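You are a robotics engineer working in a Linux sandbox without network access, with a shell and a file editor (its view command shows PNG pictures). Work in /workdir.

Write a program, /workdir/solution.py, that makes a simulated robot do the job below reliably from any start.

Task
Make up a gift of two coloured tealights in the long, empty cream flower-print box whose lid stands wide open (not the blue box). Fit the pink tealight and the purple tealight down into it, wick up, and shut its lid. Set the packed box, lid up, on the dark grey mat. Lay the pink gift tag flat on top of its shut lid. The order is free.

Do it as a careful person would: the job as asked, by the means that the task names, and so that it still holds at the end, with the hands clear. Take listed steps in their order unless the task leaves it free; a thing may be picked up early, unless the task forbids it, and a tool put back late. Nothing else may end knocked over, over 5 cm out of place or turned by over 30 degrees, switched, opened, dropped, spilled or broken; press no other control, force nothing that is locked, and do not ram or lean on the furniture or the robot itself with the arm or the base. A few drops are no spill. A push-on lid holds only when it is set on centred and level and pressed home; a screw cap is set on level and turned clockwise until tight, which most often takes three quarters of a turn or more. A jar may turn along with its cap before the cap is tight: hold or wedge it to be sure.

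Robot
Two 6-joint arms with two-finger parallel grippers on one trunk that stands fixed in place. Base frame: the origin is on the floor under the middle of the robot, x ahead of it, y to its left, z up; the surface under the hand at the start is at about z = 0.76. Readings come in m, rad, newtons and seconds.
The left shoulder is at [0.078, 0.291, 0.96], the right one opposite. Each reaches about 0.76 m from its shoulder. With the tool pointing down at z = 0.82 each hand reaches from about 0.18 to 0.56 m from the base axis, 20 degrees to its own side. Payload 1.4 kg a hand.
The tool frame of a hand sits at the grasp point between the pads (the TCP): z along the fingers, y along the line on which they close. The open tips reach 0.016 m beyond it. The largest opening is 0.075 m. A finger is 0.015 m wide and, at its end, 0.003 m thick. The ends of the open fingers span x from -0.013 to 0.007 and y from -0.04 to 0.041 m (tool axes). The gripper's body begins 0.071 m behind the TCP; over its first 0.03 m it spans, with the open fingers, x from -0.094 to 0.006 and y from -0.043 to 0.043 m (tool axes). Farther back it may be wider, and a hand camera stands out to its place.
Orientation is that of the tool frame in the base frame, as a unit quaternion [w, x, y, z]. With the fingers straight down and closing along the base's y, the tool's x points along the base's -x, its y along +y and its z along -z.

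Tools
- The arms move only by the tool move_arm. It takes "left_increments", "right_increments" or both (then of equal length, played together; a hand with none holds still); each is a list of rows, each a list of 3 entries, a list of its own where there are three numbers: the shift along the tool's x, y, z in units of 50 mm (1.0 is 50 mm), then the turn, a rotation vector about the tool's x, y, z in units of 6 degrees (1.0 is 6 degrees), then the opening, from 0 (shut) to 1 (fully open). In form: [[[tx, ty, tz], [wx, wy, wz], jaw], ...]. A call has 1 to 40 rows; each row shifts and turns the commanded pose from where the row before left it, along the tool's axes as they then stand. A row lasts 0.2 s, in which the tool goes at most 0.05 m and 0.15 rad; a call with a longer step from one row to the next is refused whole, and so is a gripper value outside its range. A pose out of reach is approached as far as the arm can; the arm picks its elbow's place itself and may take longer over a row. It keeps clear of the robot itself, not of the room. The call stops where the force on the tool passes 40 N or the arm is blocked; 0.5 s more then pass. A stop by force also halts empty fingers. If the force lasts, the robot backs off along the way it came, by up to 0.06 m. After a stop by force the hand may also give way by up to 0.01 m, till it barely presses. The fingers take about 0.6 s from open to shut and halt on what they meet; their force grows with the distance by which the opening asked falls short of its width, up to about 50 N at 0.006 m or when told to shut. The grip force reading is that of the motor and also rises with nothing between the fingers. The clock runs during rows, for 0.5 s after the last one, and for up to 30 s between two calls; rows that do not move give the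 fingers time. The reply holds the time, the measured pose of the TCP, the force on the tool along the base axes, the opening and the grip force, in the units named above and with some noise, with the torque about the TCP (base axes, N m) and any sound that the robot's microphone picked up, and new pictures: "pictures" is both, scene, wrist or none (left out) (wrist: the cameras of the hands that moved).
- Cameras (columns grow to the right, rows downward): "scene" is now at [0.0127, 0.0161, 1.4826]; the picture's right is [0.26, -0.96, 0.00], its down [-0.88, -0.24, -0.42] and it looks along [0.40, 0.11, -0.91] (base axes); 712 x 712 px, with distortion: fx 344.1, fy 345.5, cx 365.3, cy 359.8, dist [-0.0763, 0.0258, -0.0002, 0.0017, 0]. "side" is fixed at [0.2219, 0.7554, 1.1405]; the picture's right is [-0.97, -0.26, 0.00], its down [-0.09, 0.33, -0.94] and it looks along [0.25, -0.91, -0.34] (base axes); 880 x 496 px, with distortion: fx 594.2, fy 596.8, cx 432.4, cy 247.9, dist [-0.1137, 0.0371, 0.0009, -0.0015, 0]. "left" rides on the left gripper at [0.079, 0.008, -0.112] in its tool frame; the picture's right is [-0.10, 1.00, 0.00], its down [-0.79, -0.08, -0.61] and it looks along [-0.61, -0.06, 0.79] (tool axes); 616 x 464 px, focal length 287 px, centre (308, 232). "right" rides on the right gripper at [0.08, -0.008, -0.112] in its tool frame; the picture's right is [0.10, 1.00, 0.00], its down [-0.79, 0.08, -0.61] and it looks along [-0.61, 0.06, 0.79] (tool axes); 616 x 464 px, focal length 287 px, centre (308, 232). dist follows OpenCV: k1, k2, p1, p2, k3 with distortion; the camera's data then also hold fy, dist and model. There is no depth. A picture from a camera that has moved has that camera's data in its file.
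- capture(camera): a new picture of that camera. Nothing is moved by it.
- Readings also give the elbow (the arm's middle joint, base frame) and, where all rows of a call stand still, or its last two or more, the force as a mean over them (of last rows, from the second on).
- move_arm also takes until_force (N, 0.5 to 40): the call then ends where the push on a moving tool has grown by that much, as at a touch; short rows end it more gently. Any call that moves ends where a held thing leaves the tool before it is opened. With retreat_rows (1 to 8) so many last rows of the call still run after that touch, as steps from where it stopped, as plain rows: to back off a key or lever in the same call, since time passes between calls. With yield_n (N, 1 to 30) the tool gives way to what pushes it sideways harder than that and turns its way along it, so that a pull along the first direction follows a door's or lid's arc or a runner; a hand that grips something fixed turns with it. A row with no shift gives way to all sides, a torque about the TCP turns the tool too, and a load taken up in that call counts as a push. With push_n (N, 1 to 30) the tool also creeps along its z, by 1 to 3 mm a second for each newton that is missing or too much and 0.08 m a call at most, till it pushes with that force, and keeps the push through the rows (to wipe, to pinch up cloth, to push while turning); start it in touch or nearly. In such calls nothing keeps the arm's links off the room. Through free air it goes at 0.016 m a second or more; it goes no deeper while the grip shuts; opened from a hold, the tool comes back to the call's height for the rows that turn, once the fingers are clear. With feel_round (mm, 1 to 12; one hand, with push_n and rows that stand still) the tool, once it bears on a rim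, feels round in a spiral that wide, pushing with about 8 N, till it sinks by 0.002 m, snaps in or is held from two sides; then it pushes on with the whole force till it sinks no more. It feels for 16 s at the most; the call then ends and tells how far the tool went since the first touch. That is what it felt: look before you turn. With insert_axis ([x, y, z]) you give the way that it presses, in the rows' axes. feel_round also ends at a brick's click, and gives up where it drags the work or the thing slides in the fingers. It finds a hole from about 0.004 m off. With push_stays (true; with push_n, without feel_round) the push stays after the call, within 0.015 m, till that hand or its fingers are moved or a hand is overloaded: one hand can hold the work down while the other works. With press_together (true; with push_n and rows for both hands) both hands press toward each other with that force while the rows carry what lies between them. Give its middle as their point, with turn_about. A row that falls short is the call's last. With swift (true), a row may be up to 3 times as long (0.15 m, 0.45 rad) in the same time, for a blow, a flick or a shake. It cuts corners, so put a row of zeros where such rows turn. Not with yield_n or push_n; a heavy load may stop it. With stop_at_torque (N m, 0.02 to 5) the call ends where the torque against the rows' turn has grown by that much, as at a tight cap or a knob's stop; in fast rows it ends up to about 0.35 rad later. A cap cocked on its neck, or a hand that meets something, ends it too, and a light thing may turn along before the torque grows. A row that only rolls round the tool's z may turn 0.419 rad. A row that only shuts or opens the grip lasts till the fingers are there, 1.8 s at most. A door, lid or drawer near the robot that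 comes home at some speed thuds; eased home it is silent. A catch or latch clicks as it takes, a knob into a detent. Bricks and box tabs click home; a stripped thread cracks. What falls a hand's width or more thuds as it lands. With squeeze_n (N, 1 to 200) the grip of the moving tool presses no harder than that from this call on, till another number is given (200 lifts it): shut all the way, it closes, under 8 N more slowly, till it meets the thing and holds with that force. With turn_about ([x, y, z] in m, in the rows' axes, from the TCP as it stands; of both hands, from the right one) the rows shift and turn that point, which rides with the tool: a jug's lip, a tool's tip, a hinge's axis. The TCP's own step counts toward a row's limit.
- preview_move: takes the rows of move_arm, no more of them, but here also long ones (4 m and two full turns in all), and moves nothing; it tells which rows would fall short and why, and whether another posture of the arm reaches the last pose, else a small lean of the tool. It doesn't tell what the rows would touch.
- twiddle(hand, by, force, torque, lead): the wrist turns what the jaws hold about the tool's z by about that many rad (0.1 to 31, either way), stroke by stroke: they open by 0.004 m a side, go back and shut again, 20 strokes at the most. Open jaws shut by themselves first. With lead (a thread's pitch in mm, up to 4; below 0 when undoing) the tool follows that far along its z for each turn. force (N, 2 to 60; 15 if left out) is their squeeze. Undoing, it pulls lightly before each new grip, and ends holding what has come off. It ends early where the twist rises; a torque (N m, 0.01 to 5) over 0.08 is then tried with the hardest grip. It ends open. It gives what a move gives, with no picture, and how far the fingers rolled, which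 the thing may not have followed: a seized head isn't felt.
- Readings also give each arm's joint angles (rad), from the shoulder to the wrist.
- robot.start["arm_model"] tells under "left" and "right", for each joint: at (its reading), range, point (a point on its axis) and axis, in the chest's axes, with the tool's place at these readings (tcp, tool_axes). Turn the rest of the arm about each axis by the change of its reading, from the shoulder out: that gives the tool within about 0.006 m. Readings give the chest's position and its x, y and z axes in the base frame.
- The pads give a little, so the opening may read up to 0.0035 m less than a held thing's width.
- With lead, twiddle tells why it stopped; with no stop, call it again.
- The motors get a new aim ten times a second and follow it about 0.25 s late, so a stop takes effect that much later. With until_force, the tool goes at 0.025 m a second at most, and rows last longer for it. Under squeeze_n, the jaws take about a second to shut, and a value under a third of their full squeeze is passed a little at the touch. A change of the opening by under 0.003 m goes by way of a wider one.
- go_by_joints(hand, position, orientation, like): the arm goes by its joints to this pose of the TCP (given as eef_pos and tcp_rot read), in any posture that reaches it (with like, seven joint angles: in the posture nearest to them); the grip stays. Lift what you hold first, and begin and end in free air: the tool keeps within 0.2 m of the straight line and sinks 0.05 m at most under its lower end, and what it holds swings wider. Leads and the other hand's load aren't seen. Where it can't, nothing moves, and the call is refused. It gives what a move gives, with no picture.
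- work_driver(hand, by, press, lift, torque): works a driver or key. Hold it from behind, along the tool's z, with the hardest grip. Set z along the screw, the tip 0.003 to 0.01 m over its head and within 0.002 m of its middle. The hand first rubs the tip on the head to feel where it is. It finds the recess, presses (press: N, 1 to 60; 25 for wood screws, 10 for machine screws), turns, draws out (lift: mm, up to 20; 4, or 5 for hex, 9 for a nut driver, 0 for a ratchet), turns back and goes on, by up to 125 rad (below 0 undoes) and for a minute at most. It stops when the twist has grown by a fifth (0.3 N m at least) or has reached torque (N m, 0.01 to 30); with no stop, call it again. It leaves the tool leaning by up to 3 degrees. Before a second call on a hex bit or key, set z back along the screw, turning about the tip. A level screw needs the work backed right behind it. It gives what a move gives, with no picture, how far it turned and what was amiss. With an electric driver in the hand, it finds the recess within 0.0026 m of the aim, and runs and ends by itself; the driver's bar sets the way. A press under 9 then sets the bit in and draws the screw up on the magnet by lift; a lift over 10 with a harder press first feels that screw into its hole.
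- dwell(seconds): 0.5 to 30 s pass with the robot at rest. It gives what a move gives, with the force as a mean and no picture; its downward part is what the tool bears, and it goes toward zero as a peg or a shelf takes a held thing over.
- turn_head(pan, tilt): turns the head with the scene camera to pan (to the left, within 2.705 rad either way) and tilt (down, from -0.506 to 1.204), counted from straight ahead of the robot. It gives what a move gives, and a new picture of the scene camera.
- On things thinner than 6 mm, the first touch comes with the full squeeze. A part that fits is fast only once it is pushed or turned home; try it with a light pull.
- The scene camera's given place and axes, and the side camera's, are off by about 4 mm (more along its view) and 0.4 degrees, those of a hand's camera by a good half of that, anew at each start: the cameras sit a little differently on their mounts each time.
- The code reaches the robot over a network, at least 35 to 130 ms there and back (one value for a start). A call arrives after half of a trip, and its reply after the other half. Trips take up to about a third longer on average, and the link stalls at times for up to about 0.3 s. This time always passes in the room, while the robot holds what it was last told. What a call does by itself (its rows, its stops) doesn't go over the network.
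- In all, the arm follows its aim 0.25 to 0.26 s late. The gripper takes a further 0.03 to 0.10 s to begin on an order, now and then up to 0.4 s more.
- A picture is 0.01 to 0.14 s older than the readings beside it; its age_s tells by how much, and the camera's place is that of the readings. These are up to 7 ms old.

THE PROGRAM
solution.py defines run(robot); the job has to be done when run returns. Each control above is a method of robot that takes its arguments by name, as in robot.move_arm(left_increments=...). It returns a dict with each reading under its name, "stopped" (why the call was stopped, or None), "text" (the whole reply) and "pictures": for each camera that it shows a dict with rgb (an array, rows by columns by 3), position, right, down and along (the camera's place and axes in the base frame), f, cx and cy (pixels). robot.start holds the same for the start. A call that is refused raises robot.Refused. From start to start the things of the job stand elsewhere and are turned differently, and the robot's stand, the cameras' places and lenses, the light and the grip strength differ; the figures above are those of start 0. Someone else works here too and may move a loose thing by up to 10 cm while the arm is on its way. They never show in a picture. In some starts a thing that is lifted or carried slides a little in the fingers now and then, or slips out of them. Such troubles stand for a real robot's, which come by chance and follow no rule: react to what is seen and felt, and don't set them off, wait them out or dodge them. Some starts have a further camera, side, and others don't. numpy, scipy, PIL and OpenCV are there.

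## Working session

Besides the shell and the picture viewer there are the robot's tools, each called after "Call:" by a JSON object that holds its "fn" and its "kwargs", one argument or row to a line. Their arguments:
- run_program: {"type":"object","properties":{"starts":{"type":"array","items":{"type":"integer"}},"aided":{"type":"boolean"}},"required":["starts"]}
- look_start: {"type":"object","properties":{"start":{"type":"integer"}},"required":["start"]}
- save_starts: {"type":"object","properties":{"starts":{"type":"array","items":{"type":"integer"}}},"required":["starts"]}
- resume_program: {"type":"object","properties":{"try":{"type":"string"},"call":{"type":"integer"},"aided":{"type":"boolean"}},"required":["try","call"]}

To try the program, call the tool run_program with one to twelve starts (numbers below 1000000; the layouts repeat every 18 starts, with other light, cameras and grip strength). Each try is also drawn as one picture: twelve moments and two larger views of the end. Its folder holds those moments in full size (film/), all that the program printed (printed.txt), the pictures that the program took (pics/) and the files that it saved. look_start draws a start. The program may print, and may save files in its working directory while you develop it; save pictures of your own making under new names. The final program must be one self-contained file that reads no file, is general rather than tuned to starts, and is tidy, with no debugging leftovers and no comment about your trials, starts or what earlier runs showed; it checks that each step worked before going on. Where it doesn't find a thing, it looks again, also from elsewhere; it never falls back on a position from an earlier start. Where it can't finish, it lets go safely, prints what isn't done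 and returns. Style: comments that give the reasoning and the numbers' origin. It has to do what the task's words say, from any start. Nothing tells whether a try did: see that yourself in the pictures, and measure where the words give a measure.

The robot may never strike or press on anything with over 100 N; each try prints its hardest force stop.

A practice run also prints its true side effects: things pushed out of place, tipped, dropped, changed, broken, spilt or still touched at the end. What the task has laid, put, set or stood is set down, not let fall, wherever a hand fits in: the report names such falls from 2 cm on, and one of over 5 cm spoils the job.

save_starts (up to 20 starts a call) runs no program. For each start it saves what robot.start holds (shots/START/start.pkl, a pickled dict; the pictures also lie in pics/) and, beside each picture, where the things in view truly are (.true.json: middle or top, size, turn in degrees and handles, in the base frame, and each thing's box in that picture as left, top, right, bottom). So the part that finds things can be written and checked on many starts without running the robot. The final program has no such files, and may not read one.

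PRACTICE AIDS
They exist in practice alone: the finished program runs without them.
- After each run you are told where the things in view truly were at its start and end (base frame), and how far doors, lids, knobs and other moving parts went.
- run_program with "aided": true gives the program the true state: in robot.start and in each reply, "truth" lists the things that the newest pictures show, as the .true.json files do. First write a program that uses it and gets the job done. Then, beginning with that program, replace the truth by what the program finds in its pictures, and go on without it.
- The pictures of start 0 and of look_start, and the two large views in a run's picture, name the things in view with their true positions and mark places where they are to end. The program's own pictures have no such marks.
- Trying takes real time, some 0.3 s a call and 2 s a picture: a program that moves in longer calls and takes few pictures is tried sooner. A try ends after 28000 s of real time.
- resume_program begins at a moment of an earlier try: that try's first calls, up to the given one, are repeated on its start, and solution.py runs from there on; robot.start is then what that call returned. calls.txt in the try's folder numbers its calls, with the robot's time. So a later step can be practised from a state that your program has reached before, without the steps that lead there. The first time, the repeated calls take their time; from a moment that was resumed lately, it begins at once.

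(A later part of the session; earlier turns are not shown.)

Call:
{"fn": "run_program", "kwargs": {
  "starts": [7,9,300,301,302,303,304,305,306,307,308,309],
  "aided": true
}}

```text
start 7: the program ran to its end; ended at 317 s after 115 calls; force stops 0; side effects: none; picture: runs/046_start7/film.png
truly, at the start (base frame, m): tealight middle [0.505, -0.065, 0.772], turned 175.0 degrees; flowered gift box top [0.485, 0.055, 0.766], turned 99.0 degrees; tealight middle [0.5, 0.253, 0.767], turned 160.0 degrees; flowered gift box lid middle [0.455, 0.05, 0.805], turned to 120.2 degrees (shut 0.0, open 135.0); flowered gift box middle [0.485, 0.055, 0.774], turned 99.0 degrees; piercing mat top [0.299, 0.052, 0.769], turned -159.0 degrees; chipboard tag middle [0.249, -0.162, 0.761], turned 99.0 degrees; piercing mat middle [0.299, 0.052, 0.764], turned -155.0 degrees; peach paper sheet middle [0.495, -0.4, 0.76], its own corners [[0.417, -0.298, 0.761], [0.425, -0.508, 0.76], [0.573, -0.502, 0.76], [0.565, -0.292, 0.76]], 100% lying open; powdered tag middle [0.455, -0.625, 0.761], turned -85.0 degrees; ribbon middle [0.55, 0.137, 0.771], its own corners [[0.52, 0.152, 0.776], [0.52, 0.152, 0.767], [0.531, 0.107, 0.767], [0.53, 0.107, 0.776]], 13% lying open; peach ribbon spool middle [0.552, 0.137, 0.771], turned -90.0 degrees; rubber stamp middle [0.63, -0.44, 0.773], turned -80.0 degrees; glue stick middle [0.64, -0.53, 0.808], turned -90.0 degrees; ink pad lid middle [0.64, -0.34, 0.773], turned -90.0 degrees; grid pad middle [0.57, 0.002, 0.762], turned -90.0 degrees
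truly, at the end (base frame, m): tealight middle [0.276, 0.077, 0.777], turned -171.0 degrees; flowered gift box top [0.301, 0.051, 0.77], turned -45.0 degrees; tealight middle [0.321, 0.031, 0.777], turned -141.0 degrees; flowered gift box lid middle [0.299, 0.049, 0.788], turned to -0.0 degrees (shut 0.0, open 135.0); flowered gift box middle [0.301, 0.051, 0.778], turned -45.0 degrees; piercing mat top [0.299, 0.052, 0.769], turned -159.0 degrees; chipboard tag middle [0.3, 0.051, 0.79], turned 136.0 degrees; powdered tag middle [0.455, -0.625, 0.761], turned -85.0 degrees; score board middle [0.5, 0.604, 0.767], turned -90.0 degrees; chipboard tag middle [0.465, 0.4, 0.761], turned -82.0 degrees; peach paper sheet middle [0.495, -0.4, 0.76], its own corners [[0.417, -0.298, 0.761], [0.425, -0.508, 0.76], [0.573, -0.502, 0.76], [0.565, -0.292, 0.76]], 100% lying open
truly, parts that move: flowered gift box lid turns from 0 (shut) to 135 (open) degrees: 120.2 at the start, -0 to 132.1 on the way, -0 at the end
The gift is made up.

start 9: the program ran to its end; ended at 340 s after 133 calls; force stops 0; side effects: none; picture: runs/046_start9/film.png
truly, at the start (base frame, m): tealight middle [0.551, -0.133, 0.772], turned -30.0 degrees; flowered gift box top [0.558, -0.012, 0.766], turned 90.0 degrees; tealight middle [0.496, 0.157, 0.767], turned 58.0 degrees; flowered gift box lid middle [0.528, -0.012, 0.805], turned to 120.9 degrees (shut 0.0, open 135.0); flowered gift box middle [0.558, -0.012, 0.774], turned 90.0 degrees; piercing mat top [0.383, -0.039, 0.769], turned -90.0 degrees; chipboard tag middle [0.422, -0.205, 0.761], turned 17.0 degrees; piercing mat middle [0.383, -0.039, 0.764], turned -86.0 degrees; bone folder middle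 [0.629, -0.157, 0.768], turned -148.0 degrees; ball stylus middle [0.659, -0.182, 0.77], turned -164.0 degrees; ribbon middle [0.65, 0.087, 0.771], its own corners [[0.62, 0.102, 0.776], [0.62, 0.102, 0.767], [0.631, 0.057, 0.767], [0.63, 0.057, 0.776]], 13% lying open; peach ribbon spool middle [0.652, 0.087, 0.771], turned -90.0 degrees; chipboard tag middle [0.565, 0.35, 0.761], turned -82.0 degrees; peach paper sheet middle [0.595, -0.45, 0.76], its own corners [[0.517, -0.348, 0.761], [0.525, -0.558, 0.76], [0.673, -0.552, 0.76], [0.665, -0.343, 0.76]], 100% lying open; grid pad middle [0.67, -0.048, 0.762], turned -90.0 degrees; paper piercer middle [0.682, -0.016, 0.77], turned -64.0 degrees
truly, at the end (base frame, m): tealight middle [0.408, -0.025, 0.777], turned -120.0 degrees; flowered gift box top [0.38, -0.039, 0.77], turned -151.0 degrees; tealight middle [0.347, -0.057, 0.777], turned 26.0 degrees; flowered gift box lid middle [0.379, -0.037, 0.788], turned to -0.0 degrees (shut 0.0, open 135.0); flowered gift box middle [0.38, -0.039, 0.778], turned -151.0 degrees; piercing mat top [0.383, -0.039, 0.769], turned -90.0 degrees; chipboard tag middle [0.379, -0.038, 0.79], turned 29.0 degrees
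truly, parts that move: flowered gift box lid turns from 0 (shut) to 135 (open) degrees: 120.9 at the start, -0 to 132.4 on the way, -0 at the end
Looking afresh: the box is not where it was
Looking afresh: the right arm stopped: stopped in row 1 (right hand): the held thing left the tool; the commanded pose is now the measured one
The gift is made up.

start 300: the program ran to its end; ended at 312 s after 121 calls; force stops 0; side effects: none; picture: runs/046_start300/film.png
truly, at the start (base frame, m): tealight middle [0.511, -0.118, 0.772], turned -130.0 degrees; flowered gift box top [0.535, 0.005, 0.766], turned 99.0 degrees; tealight middle [0.616, 0.258, 0.767], turned 136.0 degrees; flowered gift box lid middle [0.505, 0.0, 0.805], turned to 120.2 degrees (shut 0.0, open 135.0); flowered gift box middle [0.535, 0.005, 0.774], turned 99.0 degrees; piercing mat top [0.342, 0.154, 0.769], turned 154.0 degrees; chipboard tag middle [0.312, -0.112, 0.761], turned -146.0 degrees; piercing mat middle [0.342, 0.154, 0.764], turned 158.0 degrees; peach paper sheet middle [0.545, -0.45, 0.76], its own corners [[0.467, -0.348, 0.761], [0.475, -0.558, 0.76], [0.623, -0.552, 0.76], [0.615, -0.342, 0.76]], 100% lying open; chipboard tag middle [0.515, 0.35, 0.761], turned -82.0 degrees; powdered tag middle [0.505, -0.675, 0.761], turned -85.0 degrees; ribbon middle [0.6, 0.087, 0.771], its own corners [[0.57, 0.102, 0.776], [0.57, 0.102, 0.767], [0.581, 0.057, 0.767], [0.58, 0.057, 0.776]], 13% lying open; peach ribbon spool middle [0.602, 0.087, 0.771], turned -90.0 degrees; chipboard tag middle [0.59, 0.36, 0.761], turned -96.0 degrees
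truly, at the end (base frame, m): tealight middle [0.371, 0.138, 0.777], turned -116.0 degrees; flowered gift box top [0.343, 0.154, 0.77], turned -31.0 degrees; tealight middle [0.313, 0.173, 0.777], turned -164.0 degrees; flowered gift box lid middle [0.342, 0.152, 0.788], turned to -0.0 degrees (shut 0.0, open 135.0); flowered gift box middle [0.343, 0.154, 0.778], turned -31.0 degrees; piercing mat top [0.342, 0.154, 0.769], turned 154.0 degrees; chipboard tag middle [0.344, 0.154, 0.79], turned 149.0 degrees; powdered tag middle [0.505, -0.675, 0.761], turned -85.0 degrees; score board middle [0.55, 0.554, 0.767], turned -90.0 degrees
truly, parts that move: flowered gift box lid turns from 0 (shut) to 135 (open) degrees: 120.2 at the start, -0 to 121.8 on the way, -0 at the end; green gift box lid turns from 0 (shut) to 135 (open) degrees: -0 at the start, -0 to -0 on the way, -0 at the end; punch lever turns from 0 (shut) to 20 (open) degrees: -0 at the start, -0 to -0 on the way, -0 at the end
The gift is made up.

start 301: the program ran to its end; ended at 322 s after 117 calls; force stops 0; side effects: none; picture: runs/046_start301/film.png
truly, at the start (base frame, m): tealight middle [0.559, -0.169, 0.772], turned -171.0 degrees; flowered gift box top [0.585, -0.045, 0.766], turned 99.0 degrees; tealight middle [0.488, 0.176, 0.767], turned -36.0 degrees; flowered gift box lid middle [0.555, -0.05, 0.805], turned to 120.2 degrees (shut 0.0, open 135.0); flowered gift box middle [0.585, -0.045, 0.774], turned 99.0 degrees; piercing mat top [0.318, 0.025, 0.769], turned -168.0 degrees; chipboard tag middle [0.286, -0.159, 0.761], turned 110.0 degrees; piercing mat middle [0.318, 0.025, 0.764], turned -164.0 degrees; bone folder middle [0.629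, -0.207, 0.768], turned -148.0 degrees; ball stylus middle [0.659, -0.232, 0.77], turned -164.0 degrees; grid pad middle [0.67, -0.098, 0.762], turned -90.0 degrees; paper piercer middle [0.682, -0.066, 0.77], turned -64.0 degrees; tape runner middle [0.735, -0.278, 0.773], turned 6.0 degrees; peach paper sheet middle [0.595, -0.5, 0.76], its own corners [[0.517, -0.398, 0.761], [0.525, -0.608, 0.76], [0.672, -0.602, 0.76], [0.665, -0.393, 0.76]], 100% lying open; ribbon middle [0.65, 0.037, 0.771], its own corners [[0.62, 0.052, 0.776], [0.62, 0.052, 0.767], [0.631, 0.007, 0.767], [0.63, 0.007, 0.776]], 13% lying open; peach ribbon spool middle [0.652, 0.037, 0.771], turned -90.0 degrees
truly, at the end (base frame, m): tealight middle [0.337, 0.001, 0.777], turned -141.0 degrees; flowered gift box top [0.312, 0.022, 0.77], turned -43.0 degrees; tealight middle [0.284, 0.048, 0.777], turned -141.0 degrees; flowered gift box lid middle [0.311, 0.02, 0.788], turned to -0.0 degrees (shut 0.0, open 135.0); flowered gift box middle [0.312, 0.022, 0.778], turned -43.0 degrees; piercing mat top [0.318, 0.025, 0.769], turned -168.0 degrees; chipboard tag middle [0.313, 0.022, 0.79], turned 138.0 degrees
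truly, parts that move: flowered gift box lid turns from 0 (shut) to 135 (open) degrees: 120.2 at the start, -0 to 135 on the way, -0 at the end
The gift is made up.

start 302: the program ran to its end; ended at 321 s after 119 calls; force stops 0; side effects: none; picture: runs/046_start302/film.png
truly, at the start (base frame, m): tealight middle [0.529, -0.073, 0.772], turned 167.0 degrees; flowered gift box top [0.535, 0.055, 0.766], turned 99.0 degrees; tealight middle [0.453, 0.317, 0.767], turned 124.0 degrees; flowered gift box lid middle [0.505, 0.05, 0.805], turned to 120.2 degrees (shut 0.0, open 135.0); flowered gift box middle [0.535, 0.055, 0.774], turned 99.0 degrees; piercing mat top [0.342, 0.151, 0.769], turned 117.0 degrees; chipboard tag middle [0.411, -0.086, 0.761], turned 82.0 degrees; piercing mat middle [0.342, 0.151, 0.764], turned 121.0 degrees; peach paper sheet middle [0.545, -0.4, 0.76], its own corners [[0.467, -0.298, 0.761], [0.475, -0.508, 0.76], [0.623, -0.502, 0.76], [0.615, -0.293, 0.76]], 100% lying open; powdered tag middle [0.505, -0.625, 0.761], turned -85.0 degrees; ribbon middle [0.6, 0.137, 0.771], its own corners [[0.57, 0.152, 0.776], [0.57, 0.152, 0.767], [0.581, 0.107, 0.767], [0.58, 0.107, 0.776]], 13% lying open; peach ribbon spool middle [0.602, 0.137, 0.771], turned -90.0 degrees; chipboard tag middle [0.515, 0.4, 0.761], turned -82.0 degrees
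truly, at the end (base frame, m): tealight middle [0.32, 0.178, 0.777], turned -163.0 degrees; flowered gift box top [0.344, 0.152, 0.77], turned -47.0 degrees; tealight middle [0.365, 0.129, 0.777], turned 167.0 degrees; flowered gift box lid middle [0.342, 0.151, 0.788], turned to -0.0 degrees (shut 0.0, open 135.0); flowered gift box middle [0.344, 0.152, 0.778], turned -47.0 degrees; piercing mat top [0.342, 0.151, 0.769], turned 117.0 degrees; chipboard tag middle [0.343, 0.151, 0.79], turned 133.0 degrees; powdered tag middle [0.505, -0.625, 0.761], turned -85.0 degrees; chipboard tag middle [0.515, 0.4, 0.761], turned -82.0 degrees; score board middle [0.55, 0.604, 0.767], turned -90.0 degrees
truly, parts that move: flowered gift box lid turns from 0 (shut) to 135 (open) degrees: 120.2 at the start, -0 to 135 on the way, -0 at the end
The gift is made up.

start 303: the program ran to its end; ended at 345 s after 127 calls; force stops 0; side effects: none; picture: runs/046_start303/film.png
truly, at the start (base frame, m): tealight middle [0.537, -0.075, 0.772], turned 9.0 degrees; flowered gift box top [0.509, 0.052, 0.766], turned 77.0 degrees; tealight middle [0.644, 0.338, 0.767], turned 102.0 degrees; flowered gift box lid middle [0.479, 0.058, 0.805], turned to 120.9 degrees (shut 0.0, open 135.0); flowered gift box middle [0.509, 0.052, 0.774], turned 77.0 degrees; piercing mat top [0.297, 0.127, 0.769], turned -79.0 degrees; chipboard tag middle [0.243, -0.029, 0.761], turned -109.0 degrees; piercing mat middle [0.297, 0.127, 0.764], turned -75.0 degrees; chipboard tag middle [0.515, 0.4, 0.761], turned -82.0 degrees; ribbon middle [0.6, 0.137, 0.771], its own corners [[0.57, 0.152, 0.776], [0.57, 0.152, 0.767], [0.581, 0.107, 0.767], [0.58, 0.107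, 0.776]], 13% lying open; peach ribbon spool middle [0.602, 0.137, 0.771], turned -90.0 degrees; peach paper sheet middle [0.545, -0.4, 0.76], its own corners [[0.467, -0.298, 0.761], [0.475, -0.508, 0.76], [0.623, -0.502, 0.76], [0.615, -0.293, 0.76]], 100% lying open; powdered tag middle [0.505, -0.625, 0.761], turned -85.0 degrees; chipboard tag middle [0.59, 0.41, 0.761], turned -96.0 degrees; paper piercer middle [0.632, 0.034, 0.77], turned -64.0 degrees; grid pad middle [0.62, 0.002, 0.762], turned -90.0 degrees
truly, at the end (base frame, m): tealight middle [0.264, 0.137, 0.777], turned 51.0 degrees; flowered gift box top [0.295, 0.126, 0.77], turned -17.0 degrees; tealight middle [0.325, 0.118, 0.777], turned -3.0 degrees; flowered gift box lid middle [0.295, 0.124, 0.788], turned to -0.0 degrees (shut 0.0, open 135.0); flowered gift box middle [0.295, 0.126, 0.778], turned -17.0 degrees; piercing mat top [0.297, 0.127, 0.769], turned -79.0 degrees; chipboard tag middle [0.297, 0.126, 0.79], turned -16.0 degrees; powdered tag middle [0.505, -0.625, 0.761], turned -85.0 degrees
truly, parts that move: flowered gift box lid turns from 0 (shut) to 135 (open) degrees: 120.9 at the start, -0 to 135 on the way, -0 at the end; green gift box lid turns from 0 (shut) to 135 (open) degrees: -0 at the start, -0 to -0 on the way, -0 at the end; punch lever turns from 0 (shut) to 20 (open) degrees: -0 at the start, -0 to -0 on the way, -0 at the end
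Looking afresh: the tag is not where it was
The gift is made up.

start 304: the program ran to its end; ended at 346 s after 121 calls; force stops 0; side effects: none; picture: runs/046_start304/film.png
truly, at the start (base frame, m): tealight middle [0.483, -0.127, 0.772], turned -174.0 degrees; flowered gift box top [0.46, 0.0, 0.766], turned 98.0 degrees; tealight middle [0.41, 0.292, 0.767], turned -87.0 degrees; flowered gift box lid middle [0.43, -0.004, 0.805], turned to 120.9 degrees (shut 0.0, open 135.0); flowered gift box middle [0.46, 0.0, 0.774], turned 98.0 degrees; piercing mat top [0.245, 0.147, 0.769], turned 178.0 degrees; chipboard tag middle [0.238, -0.247, 0.761], turned -113.0 degrees; bone folder middle [0.529, -0.157, 0.768], turned -148.0 degrees; piercing mat middle [0.245, 0.147, 0.764], turned -178.0 degrees; ball stylus middle [0.559, -0.182, 0.77], turned -164.0 degrees; grid pad middle [0.57, -0.048, 0.762], turned -90.0 degrees; tape runner middle [0.635, -0.228, 0.773], turned 6.0 degrees; paper piercer middle [0.582, -0.016, 0.77], turned -64.0 degrees; finished gift middle [0.646, -0.092, 0.782], turned -132.0 degrees; peach paper sheet middle [0.495, -0.45, 0.76], its own corners [[0.417, -0.348, 0.761], [0.425, -0.558, 0.76], [0.573, -0.552, 0.76], [0.565, -0.343, 0.76]], 100% lying open; ribbon middle [0.55, 0.087, 0.771], its own corners [[0.52, 0.102, 0.776], [0.52, 0.102, 0.767], [0.531, 0.057, 0.767], [0.53, 0.057, 0.776]], 13% lying open
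truly, at the end (base frame, m): tealight middle [0.223, 0.167, 0.777], turned -151.0 degrees; flowered gift box top [0.255, 0.149, 0.77], turned -31.0 degrees; tealight middle [0.28, 0.133, 0.777], turned 18.0 degrees; flowered gift box lid middle [0.253, 0.147, 0.788], turned to -0.0 degrees (shut 0.0, open 135.0); flowered gift box middle [0.255, 0.149, 0.778], turned -31.0 degrees; piercing mat top [0.245, 0.147, 0.769], turned 178.0 degrees; chipboard tag middle [0.253, 0.147, 0.79], turned 149.0 degrees; powdered tag middle [0.455, -0.675, 0.761], turned -85.0 degrees; score board middle [0.5, 0.554, 0.767], turned -90.0 degrees; peach paper sheet middle [0.495, -0.45, 0.76], its own corners [[0.417, -0.348, 0.761], [0.425, -0.558, 0.76], [0.573, -0.552, 0.76], [0.565, -0.343, 0.76]], 100% lying open; chipboard tag middle [0.465, 0.35, 0.761], turned -82.0 degrees
truly, parts that move: flowered gift box lid turns from 0 (shut) to 135 (open) degrees: 120.9 at the start, -0 to 123.7 on the way, -0 at the end; green gift box lid turns from 0 (shut) to 135 (open) degrees: -0 at the start, -0 to -0 on the way, -0 at the end
Looking afresh: the pink is not where it was
The gift is made up.

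start 305: the program ran to its end; ended at 313 s after 121 calls; force stops 0; side effects: none; picture: runs/046_start305/film.png
truly, at the start (base frame, m): tealight middle [0.497, -0.159, 0.772], turned -180.0 degrees; flowered gift box top [0.535, -0.045, 0.766], turned 99.0 degrees; tealight middle [0.582, 0.187, 0.767], turned -4.0 degrees; flowered gift box lid middle [0.505, -0.05, 0.805], turned to 120.2 degrees (shut 0.0, open 135.0); flowered gift box middle [0.535, -0.045, 0.774], turned 99.0 degrees; piercing mat top [0.327, -0.085, 0.769], turned -18.0 degrees; chipboard tag middle [0.356, -0.209, 0.761], turned 38.0 degrees; piercing mat middle [0.327, -0.085, 0.764], turned -14.0 degrees; bone folder middle [0.579, -0.207, 0.768], turned -148.0 degrees; ball stylus middle [0.609, -0.232, 0.77], turned -164.0 degrees; grid pad middle [0.62, -0.098, 0.762], turned -90.0 degrees; paper piercer middle [0.632, -0.066, 0.77], turned -64.0 degrees; ribbon middle [0.6, 0.037, 0.771], its own corners [[0.57, 0.052, 0.776], [0.57, 0.052, 0.767], [0.581, 0.007, 0.767], [0.58, 0.007, 0.776]], 13% lying open; peach ribbon spool middle [0.602, 0.037, 0.771], turned -90.0 degrees; tape runner middle [0.685, -0.278, 0.773], turned 6.0 degrees; chipboard tag middle [0.515, 0.3, 0.761], turned -82.0 degrees
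truly, at the end (base frame, m): tealight middle [0.351, -0.061, 0.777], turned 105.0 degrees; flowered gift box top [0.328, -0.084, 0.77], turned -134.0 degrees; tealight middle [0.304, -0.11, 0.777], turned -33.0 degrees; flowered gift box lid middle [0.326, -0.082, 0.788], turned to -0.0 degrees (shut 0.0, open 135.0); flowered gift box middle [0.328, -0.084, 0.778], turned -134.0 degrees; piercing mat top [0.327, -0.085, 0.769], turned -18.0 degrees; chipboard tag middle [0.329, -0.082, 0.79], turned 46.0 degrees; score board middle [0.55, 0.504, 0.767], turned -90.0 degrees; powdered tag middle [0.505, -0.725, 0.761], turned -85.0 degrees; peach paper sheet middle [0.545, -0.5, 0.76], its own corners [[0.467, -0.398, 0.761], [0.475, -0.608, 0.76], [0.622, -0.602, 0.76], [0.615, -0.393, 0.76]], 100% lying open
truly, parts that move: flowered gift box lid turns from 0 (shut) to 135 (open) degrees: 120.2 at the start, -0 to 132.3 on the way, -0 at the end
The gift is made up.

start 306: the program ran to its end; ended at 331 s after 121 calls; force stops 0; side effects: none; picture: runs/046_start306/film.png
truly, at the start (base frame, m): tealight middle [0.5, -0.063, 0.772], turned -110.0 degrees; flowered gift box top [0.485, 0.055, 0.766], turned 99.0 degrees; tealight middle [0.516, 0.274, 0.767], turned -159.0 degrees; flowered gift box lid middle [0.455, 0.05, 0.805], turned to 120.2 degrees (shut 0.0, open 135.0); flowered gift box middle [0.485, 0.055, 0.774], turned 99.0 degrees; piercing mat top [0.312, 0.18, 0.769], turned 148.0 degrees; chipboard tag middle [0.333, -0.18, 0.761], turned 6.0 degrees; piercing mat middle [0.312, 0.18, 0.764], turned 152.0 degrees; ribbon middle [0.55, 0.137, 0.771], its own corners [[0.52, 0.152, 0.776], [0.52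, 0.152, 0.767], [0.531, 0.107, 0.767], [0.53, 0.107, 0.776]], 13% lying open; peach ribbon spool middle [0.552, 0.137, 0.771], turned -90.0 degrees; chipboard tag middle [0.465, 0.4, 0.761], turned -82.0 degrees; peach paper sheet middle [0.495, -0.4, 0.76], its own corners [[0.417, -0.298, 0.761], [0.425, -0.508, 0.76], [0.573, -0.502, 0.76], [0.565, -0.293, 0.76]], 100% lying open; paper piercer middle [0.582, 0.034, 0.77], turned -64.0 degrees; grid pad middle [0.57, 0.002, 0.762], turned -90.0 degrees; chipboard tag middle [0.54, 0.41, 0.761], turned -96.0 degrees; powdered tag middle [0.455, -0.625, 0.761], turned -85.0 degrees
truly, at the end (base frame, m): tealight middle [0.343, 0.182, 0.777], turned -50.0 degrees; flowered gift box top [0.313, 0.182, 0.77], turned 1.0 degrees; tealight middle [0.276, 0.181, 0.777], turned -52.0 degrees; flowered gift box lid middle [0.313, 0.179, 0.788], turned to -0.0 degrees (shut 0.0, open 135.0); flowered gift box middle [0.313, 0.182, 0.778], turned 1.0 degrees; piercing mat top [0.312, 0.18, 0.769], turned 148.0 degrees; chipboard tag middle [0.316, 0.183, 0.79], turned 2.0 degrees; powdered tag middle [0.455, -0.625, 0.761], turned -85.0 degrees; score board middle [0.5, 0.604, 0.767], turned -90.0 degrees; chipboard tag middle [0.465, 0.4, 0.761], turned -82.0 degrees; peach paper sheet middle [0.495, -0.4, 0.76], its own corners [[0.417, -0.298, 0.761], [0.425, -0.508, 0.76], [0.573, -0.502, 0.76], [0.565, -0.293, 0.76]], 100% lying open
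truly, parts that move: flowered gift box lid turns from 0 (shut) to 135 (open) degrees: 120.2 at the start, -0 to 133.7 on the way, -0 at the end; green gift box lid turns from 0 (shut) to 135 (open) degrees: -0 at the start, -0 to -0 on the way, -0 at the end
Looking afresh: the tag is not where it was
The gift is made up.

start 307: the program ran to its end; ended at 334 s after 136 calls; force stops 0; side effects: none; picture: runs/046_start307/film.png
truly, at the start (base frame, m): tealight middle [0.505, -0.08, 0.772], turned -81.0 degrees; flowered gift box top [0.508, 0.047, 0.766], turned 79.0 degrees; tealight middle [0.565, 0.287, 0.767], turned 112.0 degrees; flowered gift box lid middle [0.478, 0.053, 0.805], turned to 120.9 degrees (shut 0.0, open 135.0); flowered gift box middle [0.508, 0.047, 0.774], turned 79.0 degrees; piercing mat top [0.303, 0.227, 0.769], turned 165.0 degrees; chipboard tag middle [0.313, -0.185, 0.761], turned -28.0 degrees; piercing mat middle [0.303, 0.227, 0.764], turned 169.0 degrees; ribbon middle [0.6, 0.137, 0.771], its own corners [[0.57, 0.152, 0.776], [0.57, 0.152, 0.767], [0.581, 0.107, 0.767], [0.58, 0.107, 0.776]], 13% lying open; peach ribbon spool middle [0.602, 0.137, 0.771], turned -90.0 degrees; bone folder middle [0.579, -0.107, 0.768], turned -148.0 degrees; chipboard tag middle [0.515, 0.4, 0.761], turned -82.0 degrees; ball stylus middle [0.609, -0.132, 0.77], turned -164.0 degrees; paper piercer middle [0.632, 0.034, 0.77], turned -64.0 degrees; grid pad middle [0.62, 0.002, 0.762], turned -90.0 degrees; chipboard tag middle [0.59, 0.41, 0.761], turned -96.0 degrees
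truly, at the end (base frame, m): tealight middle [0.332, 0.217, 0.777], turned -38.0 degrees; flowered gift box top [0.302, 0.226, 0.77], turned -16.0 degrees; tealight middle [0.266, 0.237, 0.777], turned -172.0 degrees; flowered gift box lid middle [0.301, 0.224, 0.788], turned to -0.0 degrees (shut 0.0, open 135.0); flowered gift box middle [0.302, 0.226, 0.778], turned -16.0 degrees; piercing mat top [0.303, 0.227, 0.769], turned 166.0 degrees; chipboard tag middle [0.295, 0.228, 0.79], turned -17.0 degrees; powdered tag middle [0.505, -0.625, 0.761], turned -85.0 degrees; piercing mat middle [0.303, 0.227, 0.764], turned 170.0 degrees
truly, parts that move: flowered gift box lid turns from 0 (shut) to 135 (open) degrees: 120.9 at the start, -0 to 128.2 on the way, -0 at the end
The gift is made up.

start 308: the program ran to its end; ended at 490 s after 144 calls; force stops 0; side effects: none; picture: runs/046_start308/film.png
truly, at the start (base frame, m): tealight middle [0.531, -0.074, 0.772], turned 103.0 degrees; flowered gift box top [0.535, 0.055, 0.766], turned 99.0 degrees; tealight middle [0.477, 0.305, 0.767], turned 62.0 degrees; flowered gift box lid middle [0.505, 0.05, 0.805], turned to 120.2 degrees (shut 0.0, open 135.0); flowered gift box middle [0.535, 0.055, 0.774], turned 99.0 degrees; piercing mat top [0.269, 0.147, 0.769], turned 17.0 degrees; chipboard tag middle [0.258, -0.053, 0.761], turned -119.0 degrees; piercing mat middle [0.269, 0.147, 0.764], turned 21.0 degrees; peach paper sheet middle [0.545, -0.4, 0.76], its own corners [[0.467, -0.298, 0.761], [0.475, -0.508, 0.76], [0.623, -0.502, 0.76], [0.615, -0.293, 0.76]], 100% lying open; powdered tag middle [0.505, -0.625, 0.761], turned -85.0 degrees; chipboard tag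 middle [0.515, 0.4, 0.761], turned -82.0 degrees; ribbon middle [0.6, 0.137, 0.771], its own corners [[0.57, 0.152, 0.776], [0.57, 0.152, 0.767], [0.581, 0.107, 0.767], [0.58, 0.107, 0.776]], 13% lying open; peach ribbon spool middle [0.602, 0.137, 0.771], turned -90.0 degrees; chipboard tag middle [0.59, 0.41, 0.761], turned -96.0 degrees; paper piercer middle [0.632, 0.034, 0.77], turned -64.0 degrees; grid pad middle [0.62, 0.002, 0.762], turned -90.0 degrees
truly, at the end (base frame, m): tealight middle [0.531, -0.074, 0.772], turned 103.0 degrees; flowered gift box top [0.536, 0.054, 0.766], turned 99.0 degrees; tealight middle [0.477, 0.305, 0.767], turned 62.0 degrees; flowered gift box lid middle [0.506, 0.049, 0.805], turned to 120.5 degrees (shut 0.0, open 135.0); flowered gift box middle [0.536, 0.054, 0.774], turned 99.0 degrees; piercing mat top [0.269, 0.147, 0.769], turned 17.0 degrees; chipboard tag middle [0.258, -0.053, 0.761], turned -119.0 degrees; powdered tag middle [0.505, -0.625, 0.761], turned -85.0 degrees
truly, parts that move: flowered gift box lid turns from 0 (shut) to 135 (open) degrees: 120.2 at the start, 120.2 to 120.5 on the way, 120.5 at the end
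Looking afresh: the left arm stopped: it fell short
Looking afresh: the left arm stopped: it fell short
Looking afresh: the box is not seen in the hand
Looking afresh: the box is not seen in the hand
Looking afresh: the box is not seen in the hand
Looking afresh: the box is not seen in the hand
Not done: bringing the open box within reach; packing the pink tealight; packing the purple tealight; shutting the lid; setting the box on the mat; laying the tag on the lid

start 309: the program ran to its end; ended at 533 s after 194 calls; force stops 0; side effects: none; picture: runs/046_start309/film.png
truly, at the start (base frame, m): tealight middle [0.491, -0.064, 0.772], turned -26.0 degrees; flowered gift box top [0.485, 0.055, 0.766], turned 99.0 degrees; tealight middle [0.519, 0.277, 0.767], turned -45.0 degrees; flowered gift box lid middle [0.455, 0.05, 0.805], turned to 120.2 degrees (shut 0.0, open 135.0); flowered gift box middle [0.485, 0.055, 0.774], turned 99.0 degrees; piercing mat top [0.235, 0.105, 0.769], turned 104.0 degrees; chipboard tag middle [0.298, -0.228, 0.761], turned 66.0 degrees; piercing mat middle [0.235, 0.105, 0.764], turned 108.0 degrees; ribbon middle [0.55, 0.137, 0.771], its own corners [[0.52, 0.152, 0.776], [0.52, 0.152, 0.767], [0.531, 0.107, 0.767], [0.53, 0.107, 0.776]], 13% lying open; peach ribbon spool middle [0.552, 0.137, 0.771], turned -90.0 degrees; bone folder middle [0.529, -0.106, 0.768], turned -148.0 degrees; chipboard tag middle [0.465, 0.4, 0.761], turned -82.0 degrees; ball stylus middle [0.559, -0.132, 0.77], turned -164.0 degrees; paper piercer middle [0.582, 0.034, 0.77], turned -64.0 degrees; grid pad middle [0.57, 0.002, 0.762], turned -90.0 degrees; chipboard tag middle [0.54, 0.41, 0.761], turned -96.0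 degrees
truly, at the end (base frame, m): tealight middle [0.222, 0.124, 0.777], turned 6.0 degrees; flowered gift box top [0.25, 0.108, 0.77], turned -29.0 degrees; tealight middle [0.283, 0.091, 0.777], turned 16.0 degrees; flowered gift box lid middle [0.249, 0.106, 0.788], turned to -0.0 degrees (shut 0.0, open 135.0); flowered gift box middle [0.25, 0.108, 0.778], turned -29.0 degrees; piercing mat top [0.235, 0.105, 0.769], turned 104.0 degrees; chipboard tag middle [0.264, 0.036, 0.768], turned -29.0 degrees; powdered tag middle [0.455, -0.625, 0.761], turned -85.0 degrees; chipboard tag middle [0.465, 0.4, 0.761], turned -82.0 degrees; score board middle [0.5, 0.604, 0.767], turned -90.0 degrees; peach paper sheet middle [0.495, -0.4, 0.76], its own corners [[0.417, -0.298, 0.761], [0.425, -0.508, 0.76], [0.573, -0.502, 0.76], [0.565, -0.292, 0.76]], 100% lying open; heat tile middle [0.5, -0.76, 0.763], turned -90.0 degrees
truly, parts that move: flowered gift box lid turns from 0 (shut) to 135 (open) degrees: 120.2 at the start, -0 to 132.2 on the way, -0 at the end; green gift box lid turns from 0 (shut) to 135 (open) degrees: -0 at the start, -0 to -0 on the way, -0 at the end
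Looking afresh: the right arm stopped: stopped in row 40 (right hand): the held thing left the tool; the commanded pose is now the measured one
Looking afresh: the left arm stopped: stopped in row 19 (left hand): the held thing left the tool; the commanded pose is now the measured one
Looking afresh: no hand can bring the box to its place
Looking afresh: no hand can bring the box to its place
Looking afresh: no hand can bring the box to its place
Looking afresh: no hand can bring the box to its place
Looking afresh: no hand can bring the box to its place
Looking afresh: no hand can bring the box to its place
Not done: laying the tag on the lid
```

```bash
cd /workdir && grep -v "search" runs/046_start308/out.txt | cut -c1-190 | sed -n 1,130p
```

```text
== survey [] call 0 t=0
   1 line l to [152.3 553.7 976. ] err [-1.7 -0.6  3.5] rot [ 0.6 -0.1  0. ] f [0.0, -1.8, 0.1] w 0.0748
   2 line r to [ 152.3 -553.7  976. ] err [ 0.8  1.7 -1.1] rot [ 0.3  0.2 -0. ] f [-0.3, 2.7, -1.2] w 0.0749
      fit 3 scene mat 0.98/112 s0 d [-1.5 -1.4  0. ] at [269.3 144.1 760. ] tilt 0.0 yaw 20.2 
      fit 3 scene box 0.99/188 s0 d [-3.9  1.6  0.4] at [536.1  49.1 762.9] tilt 0.3 yaw -82.1 lid 119 truth-est [-1.1  5.9  2.1] tilt 0
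      fit 3 scene tag 1.00/44 s0 d [ 0.6  0.7 -0. ] at [255.6 -56.8 762.5] tilt 0.1 yaw 60.2 truth-est [ 2.4  3.8 -2.5] tilt 0
      fit 3 scene pink 1.00/32 s1 d [-2.9  2.   0.1] at [529.6 -80.5 762.6] tilt 0.8 truth-est [1.4 6.5 2.4] tilt 0
      fit 3 scene purple 1.00/32 s0 d [-1. -1. -0.] at [476.5 299.  762.5] tilt 0.8 truth-est [ 0.5  6.  -2.5] tilt 0
== calibrate ['left'] call 3 t=11
   5 line l to [258.2 137.7 891.6] err [1.  1.5 0.5] rot [-0.1  0.2  0.2] f [2.6, -0.6, 0.4] w 0.0748
      fit 6 left mat 0.73/101 s4 d [2.3 1.7 0. ] at [270.8 145.4 760. ] tilt 0.0 yaw 20.2 truth-est [-1.8  1.6 -0. ] tilt 0
      fit 6 left tag 1.00/40 s1 d [ 1.  -0.7 -2.2] at [258.4 -55.8 760.2] tilt 0.8 yaw 59.7 truth-est [-0.4  2.8 -0.2] tilt 0
   8 line l to [263.8 135.5 959.9] err [-0.5 -0.9 -2.3] rot [ 0.1  0.5 -0.3] f [-1.3, 0.1, -1.9] w 0.0748
      fit 9 left mat 0.80/112 s1 d [-0.4 -0.5 -0. ] at [270.4 143.9 760.1] tilt 0.0 yaw 20.2 truth-est [-1.4  3.1 -0.1] tilt 0
      fit 9 left box 0.82/145 s0 d [ 0.   0.1 -0.3] at [537.4  49.7 762.6] tilt 0.6 yaw -81.8 lid 121 truth-est [-2.4  5.3  2.4] tilt 0
      fit 9 left purple 1.00/17 s1 d [ 0.4  0.2 -0.3] at [478.5 299.2 762.2] tilt 0.8 truth-est [-1.5  5.8 -2.2] tilt 0
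   10 line l to [289.9 106.8 955.6] err [0.8 1.  0.9] rot [-0.1 -0.2  0.2] f [-6.3, 5.7, -2.9] w 0.0748
      fit 11 left mat 0.89/112 s4 d [ 0.6 -0.9  0. ] at [271.  142.9 760.1] tilt 0.0 yaw 20.1 truth-est [-2.   4.1 -0.1] tilt 0
      fit 11 left box 0.66/41 s7 d [ 0.2 -1.1  1. ] at [538.   47.9 763.4] tilt 1.8 yaw -83.6 lid 121 truth-est [-3.   7.1  1.6] tilt 0
      fit 11 left purple 0.95/19 s3 d [1.8 0.4 0.3] at [480.1 298.3 762.8] tilt 0.7 truth-est [-3.1  6.7 -2.8] tilt 0
      fit 11 left fingers 0.71/72 s5
      fit 11 left fingers 1.00/72 s3
      fit 11 left fingers 1.00/72 s5
      fit 11 left fingers 1.00/72 s3
== calibrate ['right'] call 11 t=46
   12 line l to [152.3 553.7 976. ] err [ 1.3 -1.4 -1.9] rot [-0.3  0.1 -0.2] f [0.7, 3.2, -0.6] w 0.0748
   14 line r to [259.  143.9 891.7] err [ 0.4 -2.3 -0.6] rot [-0.1 -0.3 -0.5] f [-1.6, -6.5, -1.7] w 0.0749
      fit 15 right mat 0.97/99 s2 d [1.  0.9 0. ] at [272.  144.8 760.1] tilt 0.1 yaw 20.2 truth-est [-3.   2.2 -0.1] tilt 0
      fit 15 right tag 1.00/44 s0 d [0.  0.1 0.3] at [259.5 -54.8 760.8] tilt 0.7 yaw 59.9 truth-est [-1.5  1.8 -0.8] tilt 0
   17 line r to [292.3 107.  955.7] err [ 1.   1.8 -2.8] rot [0.1 0.1 0.3] f [2.4, 3.7, 0.1] w 0.0749
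      fit 18 right mat 0.91/112 s1 d [ 0.2  0.1 -0. ] at [272.3 145.  760.1] tilt 0.1 yaw 20.1 truth-est [-3.3  2.  -0.1] tilt 0
      fit 18 right purple 1.00/32 s2 d [-0.1 -0.  -0.2] at [479.5 300.3 762.3] tilt 0.7 truth-est [-2.5  4.7 -2.3] tilt 0
   19 line r to [271.   88.5 880. ] err [-0.6 -1.1  1.3] rot [-0.   0.  -0.5] f [2.3, 2.0, -0.6] w 0.0749
      fit 20 right mat 0.92/112 s1 d [ 0.6  0.6 -0. ] at [273.1 145.8 760.1] tilt 0.0 yaw 20.3 truth-est [-4.1  1.2 -0.1] tilt 0
      fit 20 right purple 1.00/32 s1 d [ 1.7  1.1 -2.1] at [482.  302.2 760.3] tilt 0.5 truth-est [-5.   2.8 -0.3] tilt 0
      fit 20 right fingers 0.35/72 s1 BAD
      fit 20 right fingers 1.00/72 s4
      fit 20 right fingers 0.69/72 s4
      fit 20 right fingers 1.00/72 s4
== survey [] call 20 t=89
   21 line r to [ 152.3 -553.7  976. ] err [ 4.4  0.  -1.2] rot [ 0.3 -0.4  0.2] f [0.6, 2.0, -1.8] w 0.0749
      fit 22 scene mat 0.98/112 s0 d [-0.1 -0.  -0. ] at [273.2 145.4 760.2] tilt 0.0 yaw 20.3 
      fit 22 scene box 0.99/188 s0 d [-0.2 -0.1  0.1] at [540.   52.1 762.3] tilt 0.7 yaw -81.9 lid 120 truth-est [-5.   2.9  2.7] tilt 0
      fit 22 scene tag 1.00/44 s0 d [-0.  0. -0.] at [261.2 -54.3 759.9] tilt 0.4 yaw 60.2 truth-est [-3.2  1.3  0.1] tilt 0
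      fit 22 scene pink 1.00/32 s1 d [-0.1  0.1  0.1] at [533.6 -77.1 762.8] tilt 1.2 truth-est [-2.6  3.1  2.2] tilt 0
      fit 22 scene purple 1.00/32 s0 d [-0.  0.  0.] at [481.3 301.6 760.4] tilt 0.4 truth-est [-4.3  3.4 -0.4] tilt 0
== set_box [] call 22 t=97
== take left box lean 20 at [-80.5  -2.3  22. ] call 22
   23 line l to [526.3 131.6 844.2] err [-0.9 -2.1  3.7] rot [-0.2 -0.4 -0.2] f [-3.8, 0.8, 1.3] w 0.0212
      fit 24 left box 0.72/177 s3 d [ 0.2  0.2 -0.1] at [539.9  52.3 762.1] tilt 1.1 yaw -81.2 lid 121 truth-est [-4.9  2.7  2.9] tilt 0
   25 line l to [525.7 131.3 807. ] err [-0.9  0.1 -1.1] rot [ 0.3  0.3 -0.2] f [0.8, -0.5, 2.4] w 0.0212
      fit 26 left box 0.86/124 s3 d [ 1.   0.  -0.6] at [540.9  52.3 761.5] tilt 0.8 yaw -81.2 lid 120 truth-est [-5.9  2.7  3.5] tilt 0
   27 line l to [526.6 131.3 806.3] err [-0.6  0.5 -2.2] rot [0.  0.1 0.3] f [0.3, -0.6, -1.0] w 0.0212
   28 line l to [526.6 131.3 806.3] err [-0.1  0.9 -1. ] rot [-0.   0.1 -0.1] f [0.0, -1.7, -2.5] w 0.0212
PRINT Looking afresh: the left arm stopped: it fell short
== survey [] call 30 t=119
   31 line l to [152.3 553.7 976. ] err [-0.3  1.1 -1.4] rot [-0.3  0.2  0.2] f [1.3, 2.3, 0.2] w 0.0208
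      fit 32 scene mat 0.98/112 s0 d [-0.1  0.   0. ] at [273.4 145.2 760.2] tilt 0.1 yaw 20.3 
      fit 32 scene box 0.98/188 s0 d [-0.1 -0.1  0. ] at [540.7  52.2 761.5] tilt 0.8 yaw -81.2 lid 120 truth-est [-5.7  2.8  3.5] tilt 0
      fit 32 scene tag 1.00/44 s0 d [-0. -0. -0.] at [261.4 -54.3 760.2] tilt 0.3 yaw 60.1 truth-est [-3.4  1.3 -0.2] tilt 0
      fit 32 scene pink 1.00/32 s1 d [-0.1  0.   0.1] at [533.8 -77.1 762.9] tilt 1.7 truth-est [-2.8  3.1  2.1] tilt 0
      fit 32 scene purple 1.00/32 s0 d [ 0. -0.  0.] at [481.7 301.3 760.3] tilt 0.3 truth-est [-4.7  3.7 -0.3] tilt 0
== set_box [] call 32 t=126
== take left box lean 20 at [-80.5  -2.3  22. ] call 32
   33 line l to [526.3 131.3 844.3] err [1.2 0.1 2.7] rot [ 0.  -0.3 -0.1] f [2.7, 0.1, 1.1] w 0.0208
      fit 34 left box 0.70/172 s0 d [-0.4  0.   0.1] at [540.1  52.3 761.6] tilt 1.0 yaw -81.2 lid 121 truth-est [-5.1  2.7  3.4] tilt 0
   35 line l to [525.9 131.3 806.4] err [-0.8 -0.7 -0.8] rot [0.1 0.1 0.1] f [-1.2, 0.8, 2.1] w 0.0208
      fit 36 left box 0.82/125 s1 d [ 0.  -0.1  0. ] at [540.1  52.2 761.6] tilt 0.9 yaw -81.3 lid 120 truth-est [-5.1  2.8  3.4] tilt 0
   37 line l to [526.  131.3 806.3] err [ 0.1  0.6 -1.9] rot [ 0.1 -0.   0.3] f [2.0, -1.6, -0.3] w 0.0208
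   38 line l to [526.  131.3 806.3] err [-1.   0.7 -1.6] rot [ 0.2  0.3 -0.1] f [-1.2, 0.2, -1.1] w 0.0208
PRINT Looking afresh: the left arm stopped: it fell short
== survey [] call 40 t=141
   41 line l to [152.3 553.7 976. ] err [ 0.1 -0.5 -1.9] rot [-0.2  0.1  0.1] f [0.8, 1.5, 0.4] w 0.0211
      fit 42 scene mat 0.98/112 s0 d [-0.1 -0.   0. ] at [273.  145.2 760.2] tilt 0.1 yaw 20.3 
      fit 42 scene box 0.97/188 s0 d [-0.  -0.1 -0. ] at [540.   52.1 761.6] tilt 0.9 yaw -81.3 lid 120 truth-est [-4.   2.9  3.4] tilt 0
      fit 42 scene tag 1.00/44 s0 d [0. 0. 0.] at [261.  -54.2 760.2] tilt 0.3 yaw 60.1 truth-est [-3.   1.2 -0.2] tilt 0
      fit 42 scene pink 1.00/32 s1 d [-0.2  0.   0.1] at [533.2 -77.  763. ] tilt 2.1 truth-est [-2.2  3.   2. ] tilt 0
      fit 42 scene purple 1.00/32 s0 d [-0.  0.  0.] at [481.  301.2 760.3] tilt 0.3 truth-est [-4.   3.8 -0.3] tilt 0
== set_box [] call 42 t=147
== take left box lean 20 at [-80.5  -2.3  22. ] call 42
   43 line l to [525.7 131.3 844.3] err [ 0.8 -0.   2.9] rot [-0.2 -0.5  0.1] f [3.5, -0.8, 2.0] w 0.0211
      fit 44 left box 0.71/173 s0 d [-0.2  0.   0. ] at [539.6  52.2 761.5] tilt 1.1 yaw -81.3 lid 121 truth-est [-3.6  2.8  3.5] tilt 0
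   45 line l to [525.5 131.3 806.3] err [-0.8 -0.2 -1.7] rot [0.1 0.4 0. ] f [-0.6, -0.8, 2.0] w 0.0211
      fit 46 left box 0.84/122 s1 d [ 0.3 -0.  -0.2] at [539.9  52.2 761.4] tilt 0.8 yaw -81.3 lid 120 truth-est [-3.9  2.8  3.6] tilt 0
   47 line l to [525.6 131.3 806.1] err [-2.1  0.5 -4.8] rot [0.2 0.6 0.1] f [2.2, -1.4, -1.5] w 0.0211
   48 line l to [525.6 131.3 806.1] err [-0.3 -0.  -1. ] rot [0.1 0.  0.1] f [2.4, -1.2, -1.5] w 0.0211
   49 line l to [525.6 131.3 784.1] err [1.5 0.6 4. ] rot [-0.  -0.3  0.2] f [5.3, -1.5, 0.0] w 0.0211
   50 grip (0,) -> 0.0002 moved [ 0.3 -0.9 -0.6] f [1.1, -0.5, 1.7]
   51 line l to [525.6 131.3 818.1] err [-0.2  0.5 -2.3] rot [ 0.2  0.1 -0. ] f [-0.4, 0.7, -1.7] w 0.0002
      fit 52 left box 0.71/75 s7 d [3.2 0.4 5.7] at [541.1  52.9 795.1] tilt 2.3 yaw -81.2 lid 125 truth-est [ -5.1   1.1 -30.1] tilt 0
== put left box call 52
   54 line l to [332.5  91.3 819.4] err [-0.3  2.2  1.1] rot [ 0.1 -0.1  0.2] f [4.5, -1.4, -1.1] w 0.0002
      fit 55 left box 0.15/72 s1 d [-0.4 -0.4  0.3] at [271.7 146.8 800.6] tilt 0.6 yaw 134.7 lid 125 truth-est [264.3 -92.8 -35.6] tilt 0 BAD
      fit 55 left box 0.12/74 s3 d [ 1.4  1.4 -4.1] at [273.5 148.6 796.2] tilt 1.0 yaw 135.5 lid 107 truth-est [262.5 -94.6 -31.2] tilt 0 BAD
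      fit 55 left box 0.11/73 s1 d [-0.4 -0.4  1.3] at [271.7 146.7 801.6] tilt 0.9 yaw 134.5 lid 123 truth-est [264.3 -92.7 -36.6] tilt 0 BAD
      fit 55 left box 0.18/74 s1 d [-1.1 -1.1  0.8] at [271.  146.1 801. ] tilt 0.6 yaw 134.7 lid 135 truth-est [265.  -92.1 -36. ] tilt 0 BAD
      fit 55 left box 0.19/72 s1 d [-3.9 -3.9 -4.6] at [268.2 143.3 795.6] tilt 1.3 yaw 134.8 lid 124 truth-est [267.8 -89.3 -30.6] tilt 0 BAD
      fit 55 left box 0.16/74 s1 d [ 2.1  2.1 -6.5] at [274.1 149.2 793.8] tilt 2.9 yaw 134.9 lid 109 truth-est [261.9 -95.2 -28.8] tilt 0 BAD
      fit 55 left box 0.14/73 s0 d [-0.7 -0.7 -2.2] at [271.4 146.5 798.1] tilt 2.4 yaw 135.0 lid 121 truth-est [264.6 -92.5 -33.1] tilt 0 BAD
      fit 55 left box 0.22/74 s1 d [0.6 0.6 6.3] at [272.6 147.7 806.5] tilt 2.9 yaw 135.0 lid 135 truth-est [263.4 -93.7 -41.5] tilt 0 BAD
PRINT Looking afresh: the box is not seen in the hand
   56 grip (0,) -> 0.0002 moved [ 0.  -0.1 -0. ] f [3.2, -1.1, -0.5]
   58 line l to [523.8 130.9 812.3] err [-0.1 -3.3  1.4] rot [-0.4 -0.4 -0.6] f [2.4, -0.9, 1.8] w 0.0002
   59 line l to [523.8 130.9 781.3] err [0.9 0.8 2. ] rot [-0.1  0.   0.1] f [-4.7, 1.2, 3.7] w 0.0002
== release ['left'] call 59 t=202
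   60 grip (0.018,) -> 0.0178 moved [-0.3  2.8  0.3] f [-0.6, -0.6, 4.0]
   61 line l to [524.5 134.5 833.5] err [ 0.3 -0.5 -3.6] rot [0.  0.6 0.1] f [-0.5, 0.3, -3.9] w 0.0179
== survey [] call 61 t=205
   62 line l to [152.3 553.7 976. ] err [-1.6 -0.6 -0.6] rot [-0.1 -0.3  0.3] f [1.4, 2.2, -0.1] w 0.0179
      fit 63 scene mat 0.98/112 s0 d [-3.2 -1.   0. ] at [269.5 144.1 760. ] tilt 0.0 yaw 20.2 
      fit 63 scene box 0.99/172 s1 d [-2.8 -3.7  0.3] at [538.2  49.3 762.8] tilt 0.6 yaw -82.1 lid 120 truth-est [-2.2  4.7  2.2] tilt 0
      fit 63 scene tag 1.00/44 s0 d [-4.1 -1.8 -0. ] at [256.7 -56.1 762.5] tilt 0.1 yaw 60.2 truth-est [ 1.3  3.1 -2.5] tilt 0
      fit 63 scene pink 1.00/32 s1 d [-2.1 -2.6  0.1] at [530.9 -79.6 762.6] tilt 0.9 truth-est [0.1 5.6 2.4] tilt 0
      fit 63 scene purple 1.00/32 s0 d [-3.  -0.7 -0.1] at [477.9 300.5 762.4] tilt 0.7 truth-est [-0.9  4.5 -2.4] tilt 0
== calibrate ['left'] call 63 t=211
   65 line l to [259.2 138.9 891.6] err [0.1 0.9 2.7] rot [-0.3 -0.5  0.1] f [3.1, -0.9, 0.4] w 0.0748
      fit 66 left mat 0.75/101 s4 d [2.4 0.8 0. ] at [271.9 145.8 760. ] tilt 0.0 yaw 20.2 truth-est [-2.9  1.2 -0. ] tilt 0
      fit 66 left tag 1.00/40 s1 d [ 0.8 -0.5 -1.6] at [259.4 -55.4 760.9] tilt 0.8 yaw 59.9 truth-est [-1.4  2.4 -0.9] tilt 0
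   68 line l to [264.8 136.7 959.9] err [ 0.1 -1.  -1.3] rot [ 0.1  0.  -0.3] f [-2.1, -0.9, 0.0] w 0.0748
      fit 69 left mat 0.77/112 s1 d [-0.6 -0.5 -0. ] at [271.5 144.6 760.1] tilt 0.0 yaw 20.2 truth-est [-2.5  2.4 -0.1] tilt 0
      fit 69 left box 0.88/147 s0 d [-0.7 -0.1  0. ] at [539.4  49.7 762.7] tilt 0.7 yaw -81.8 lid 121 truth-est [-3.4  4.3  2.3] tilt 0
      fit 69 left purple 1.00/17 s1 d [0.2 0.2 0. ] at [479.4 300.  762.5] tilt 0.6 truth-est [-2.4  5.  -2.5] tilt 0
   70 line l to [290.9 108.  955.6] err [-0.3  1.7  1.7] rot [ 0.3 -0.   0.3] f [-3.0, 3.6, -2.3] w 0.0748
      fit 71 left mat 0.88/112 s4 d [ 0.5 -0.9  0. ] at [271.9 143.5 760.1] tilt 0.0 yaw 20.1 truth-est [-2.9  3.5 -0.1] tilt 0
      fit 71 left box 0.76/37 s9 d [-1.5 -1.7  2.7] at [538.2  47.4 765.1] tilt 0.9 yaw -81.8 lid 123 truth-est [-2.2  6.6 -0.1] tilt 0
      fit 71 left purple 0.90/21 s3 d [1.9 0.5 0.3] at [481.2 299.2 762.8] tilt 0.6 truth-est [-4.2  5.8 -2.8] tilt 0
      fit 71 left fingers 0.69/72 s4
      fit 71 left fingers 1.00/72 s2
      fit 71 left fingers 1.00/72 s4
      fit 71 left fingers 1.00/72 s2
```

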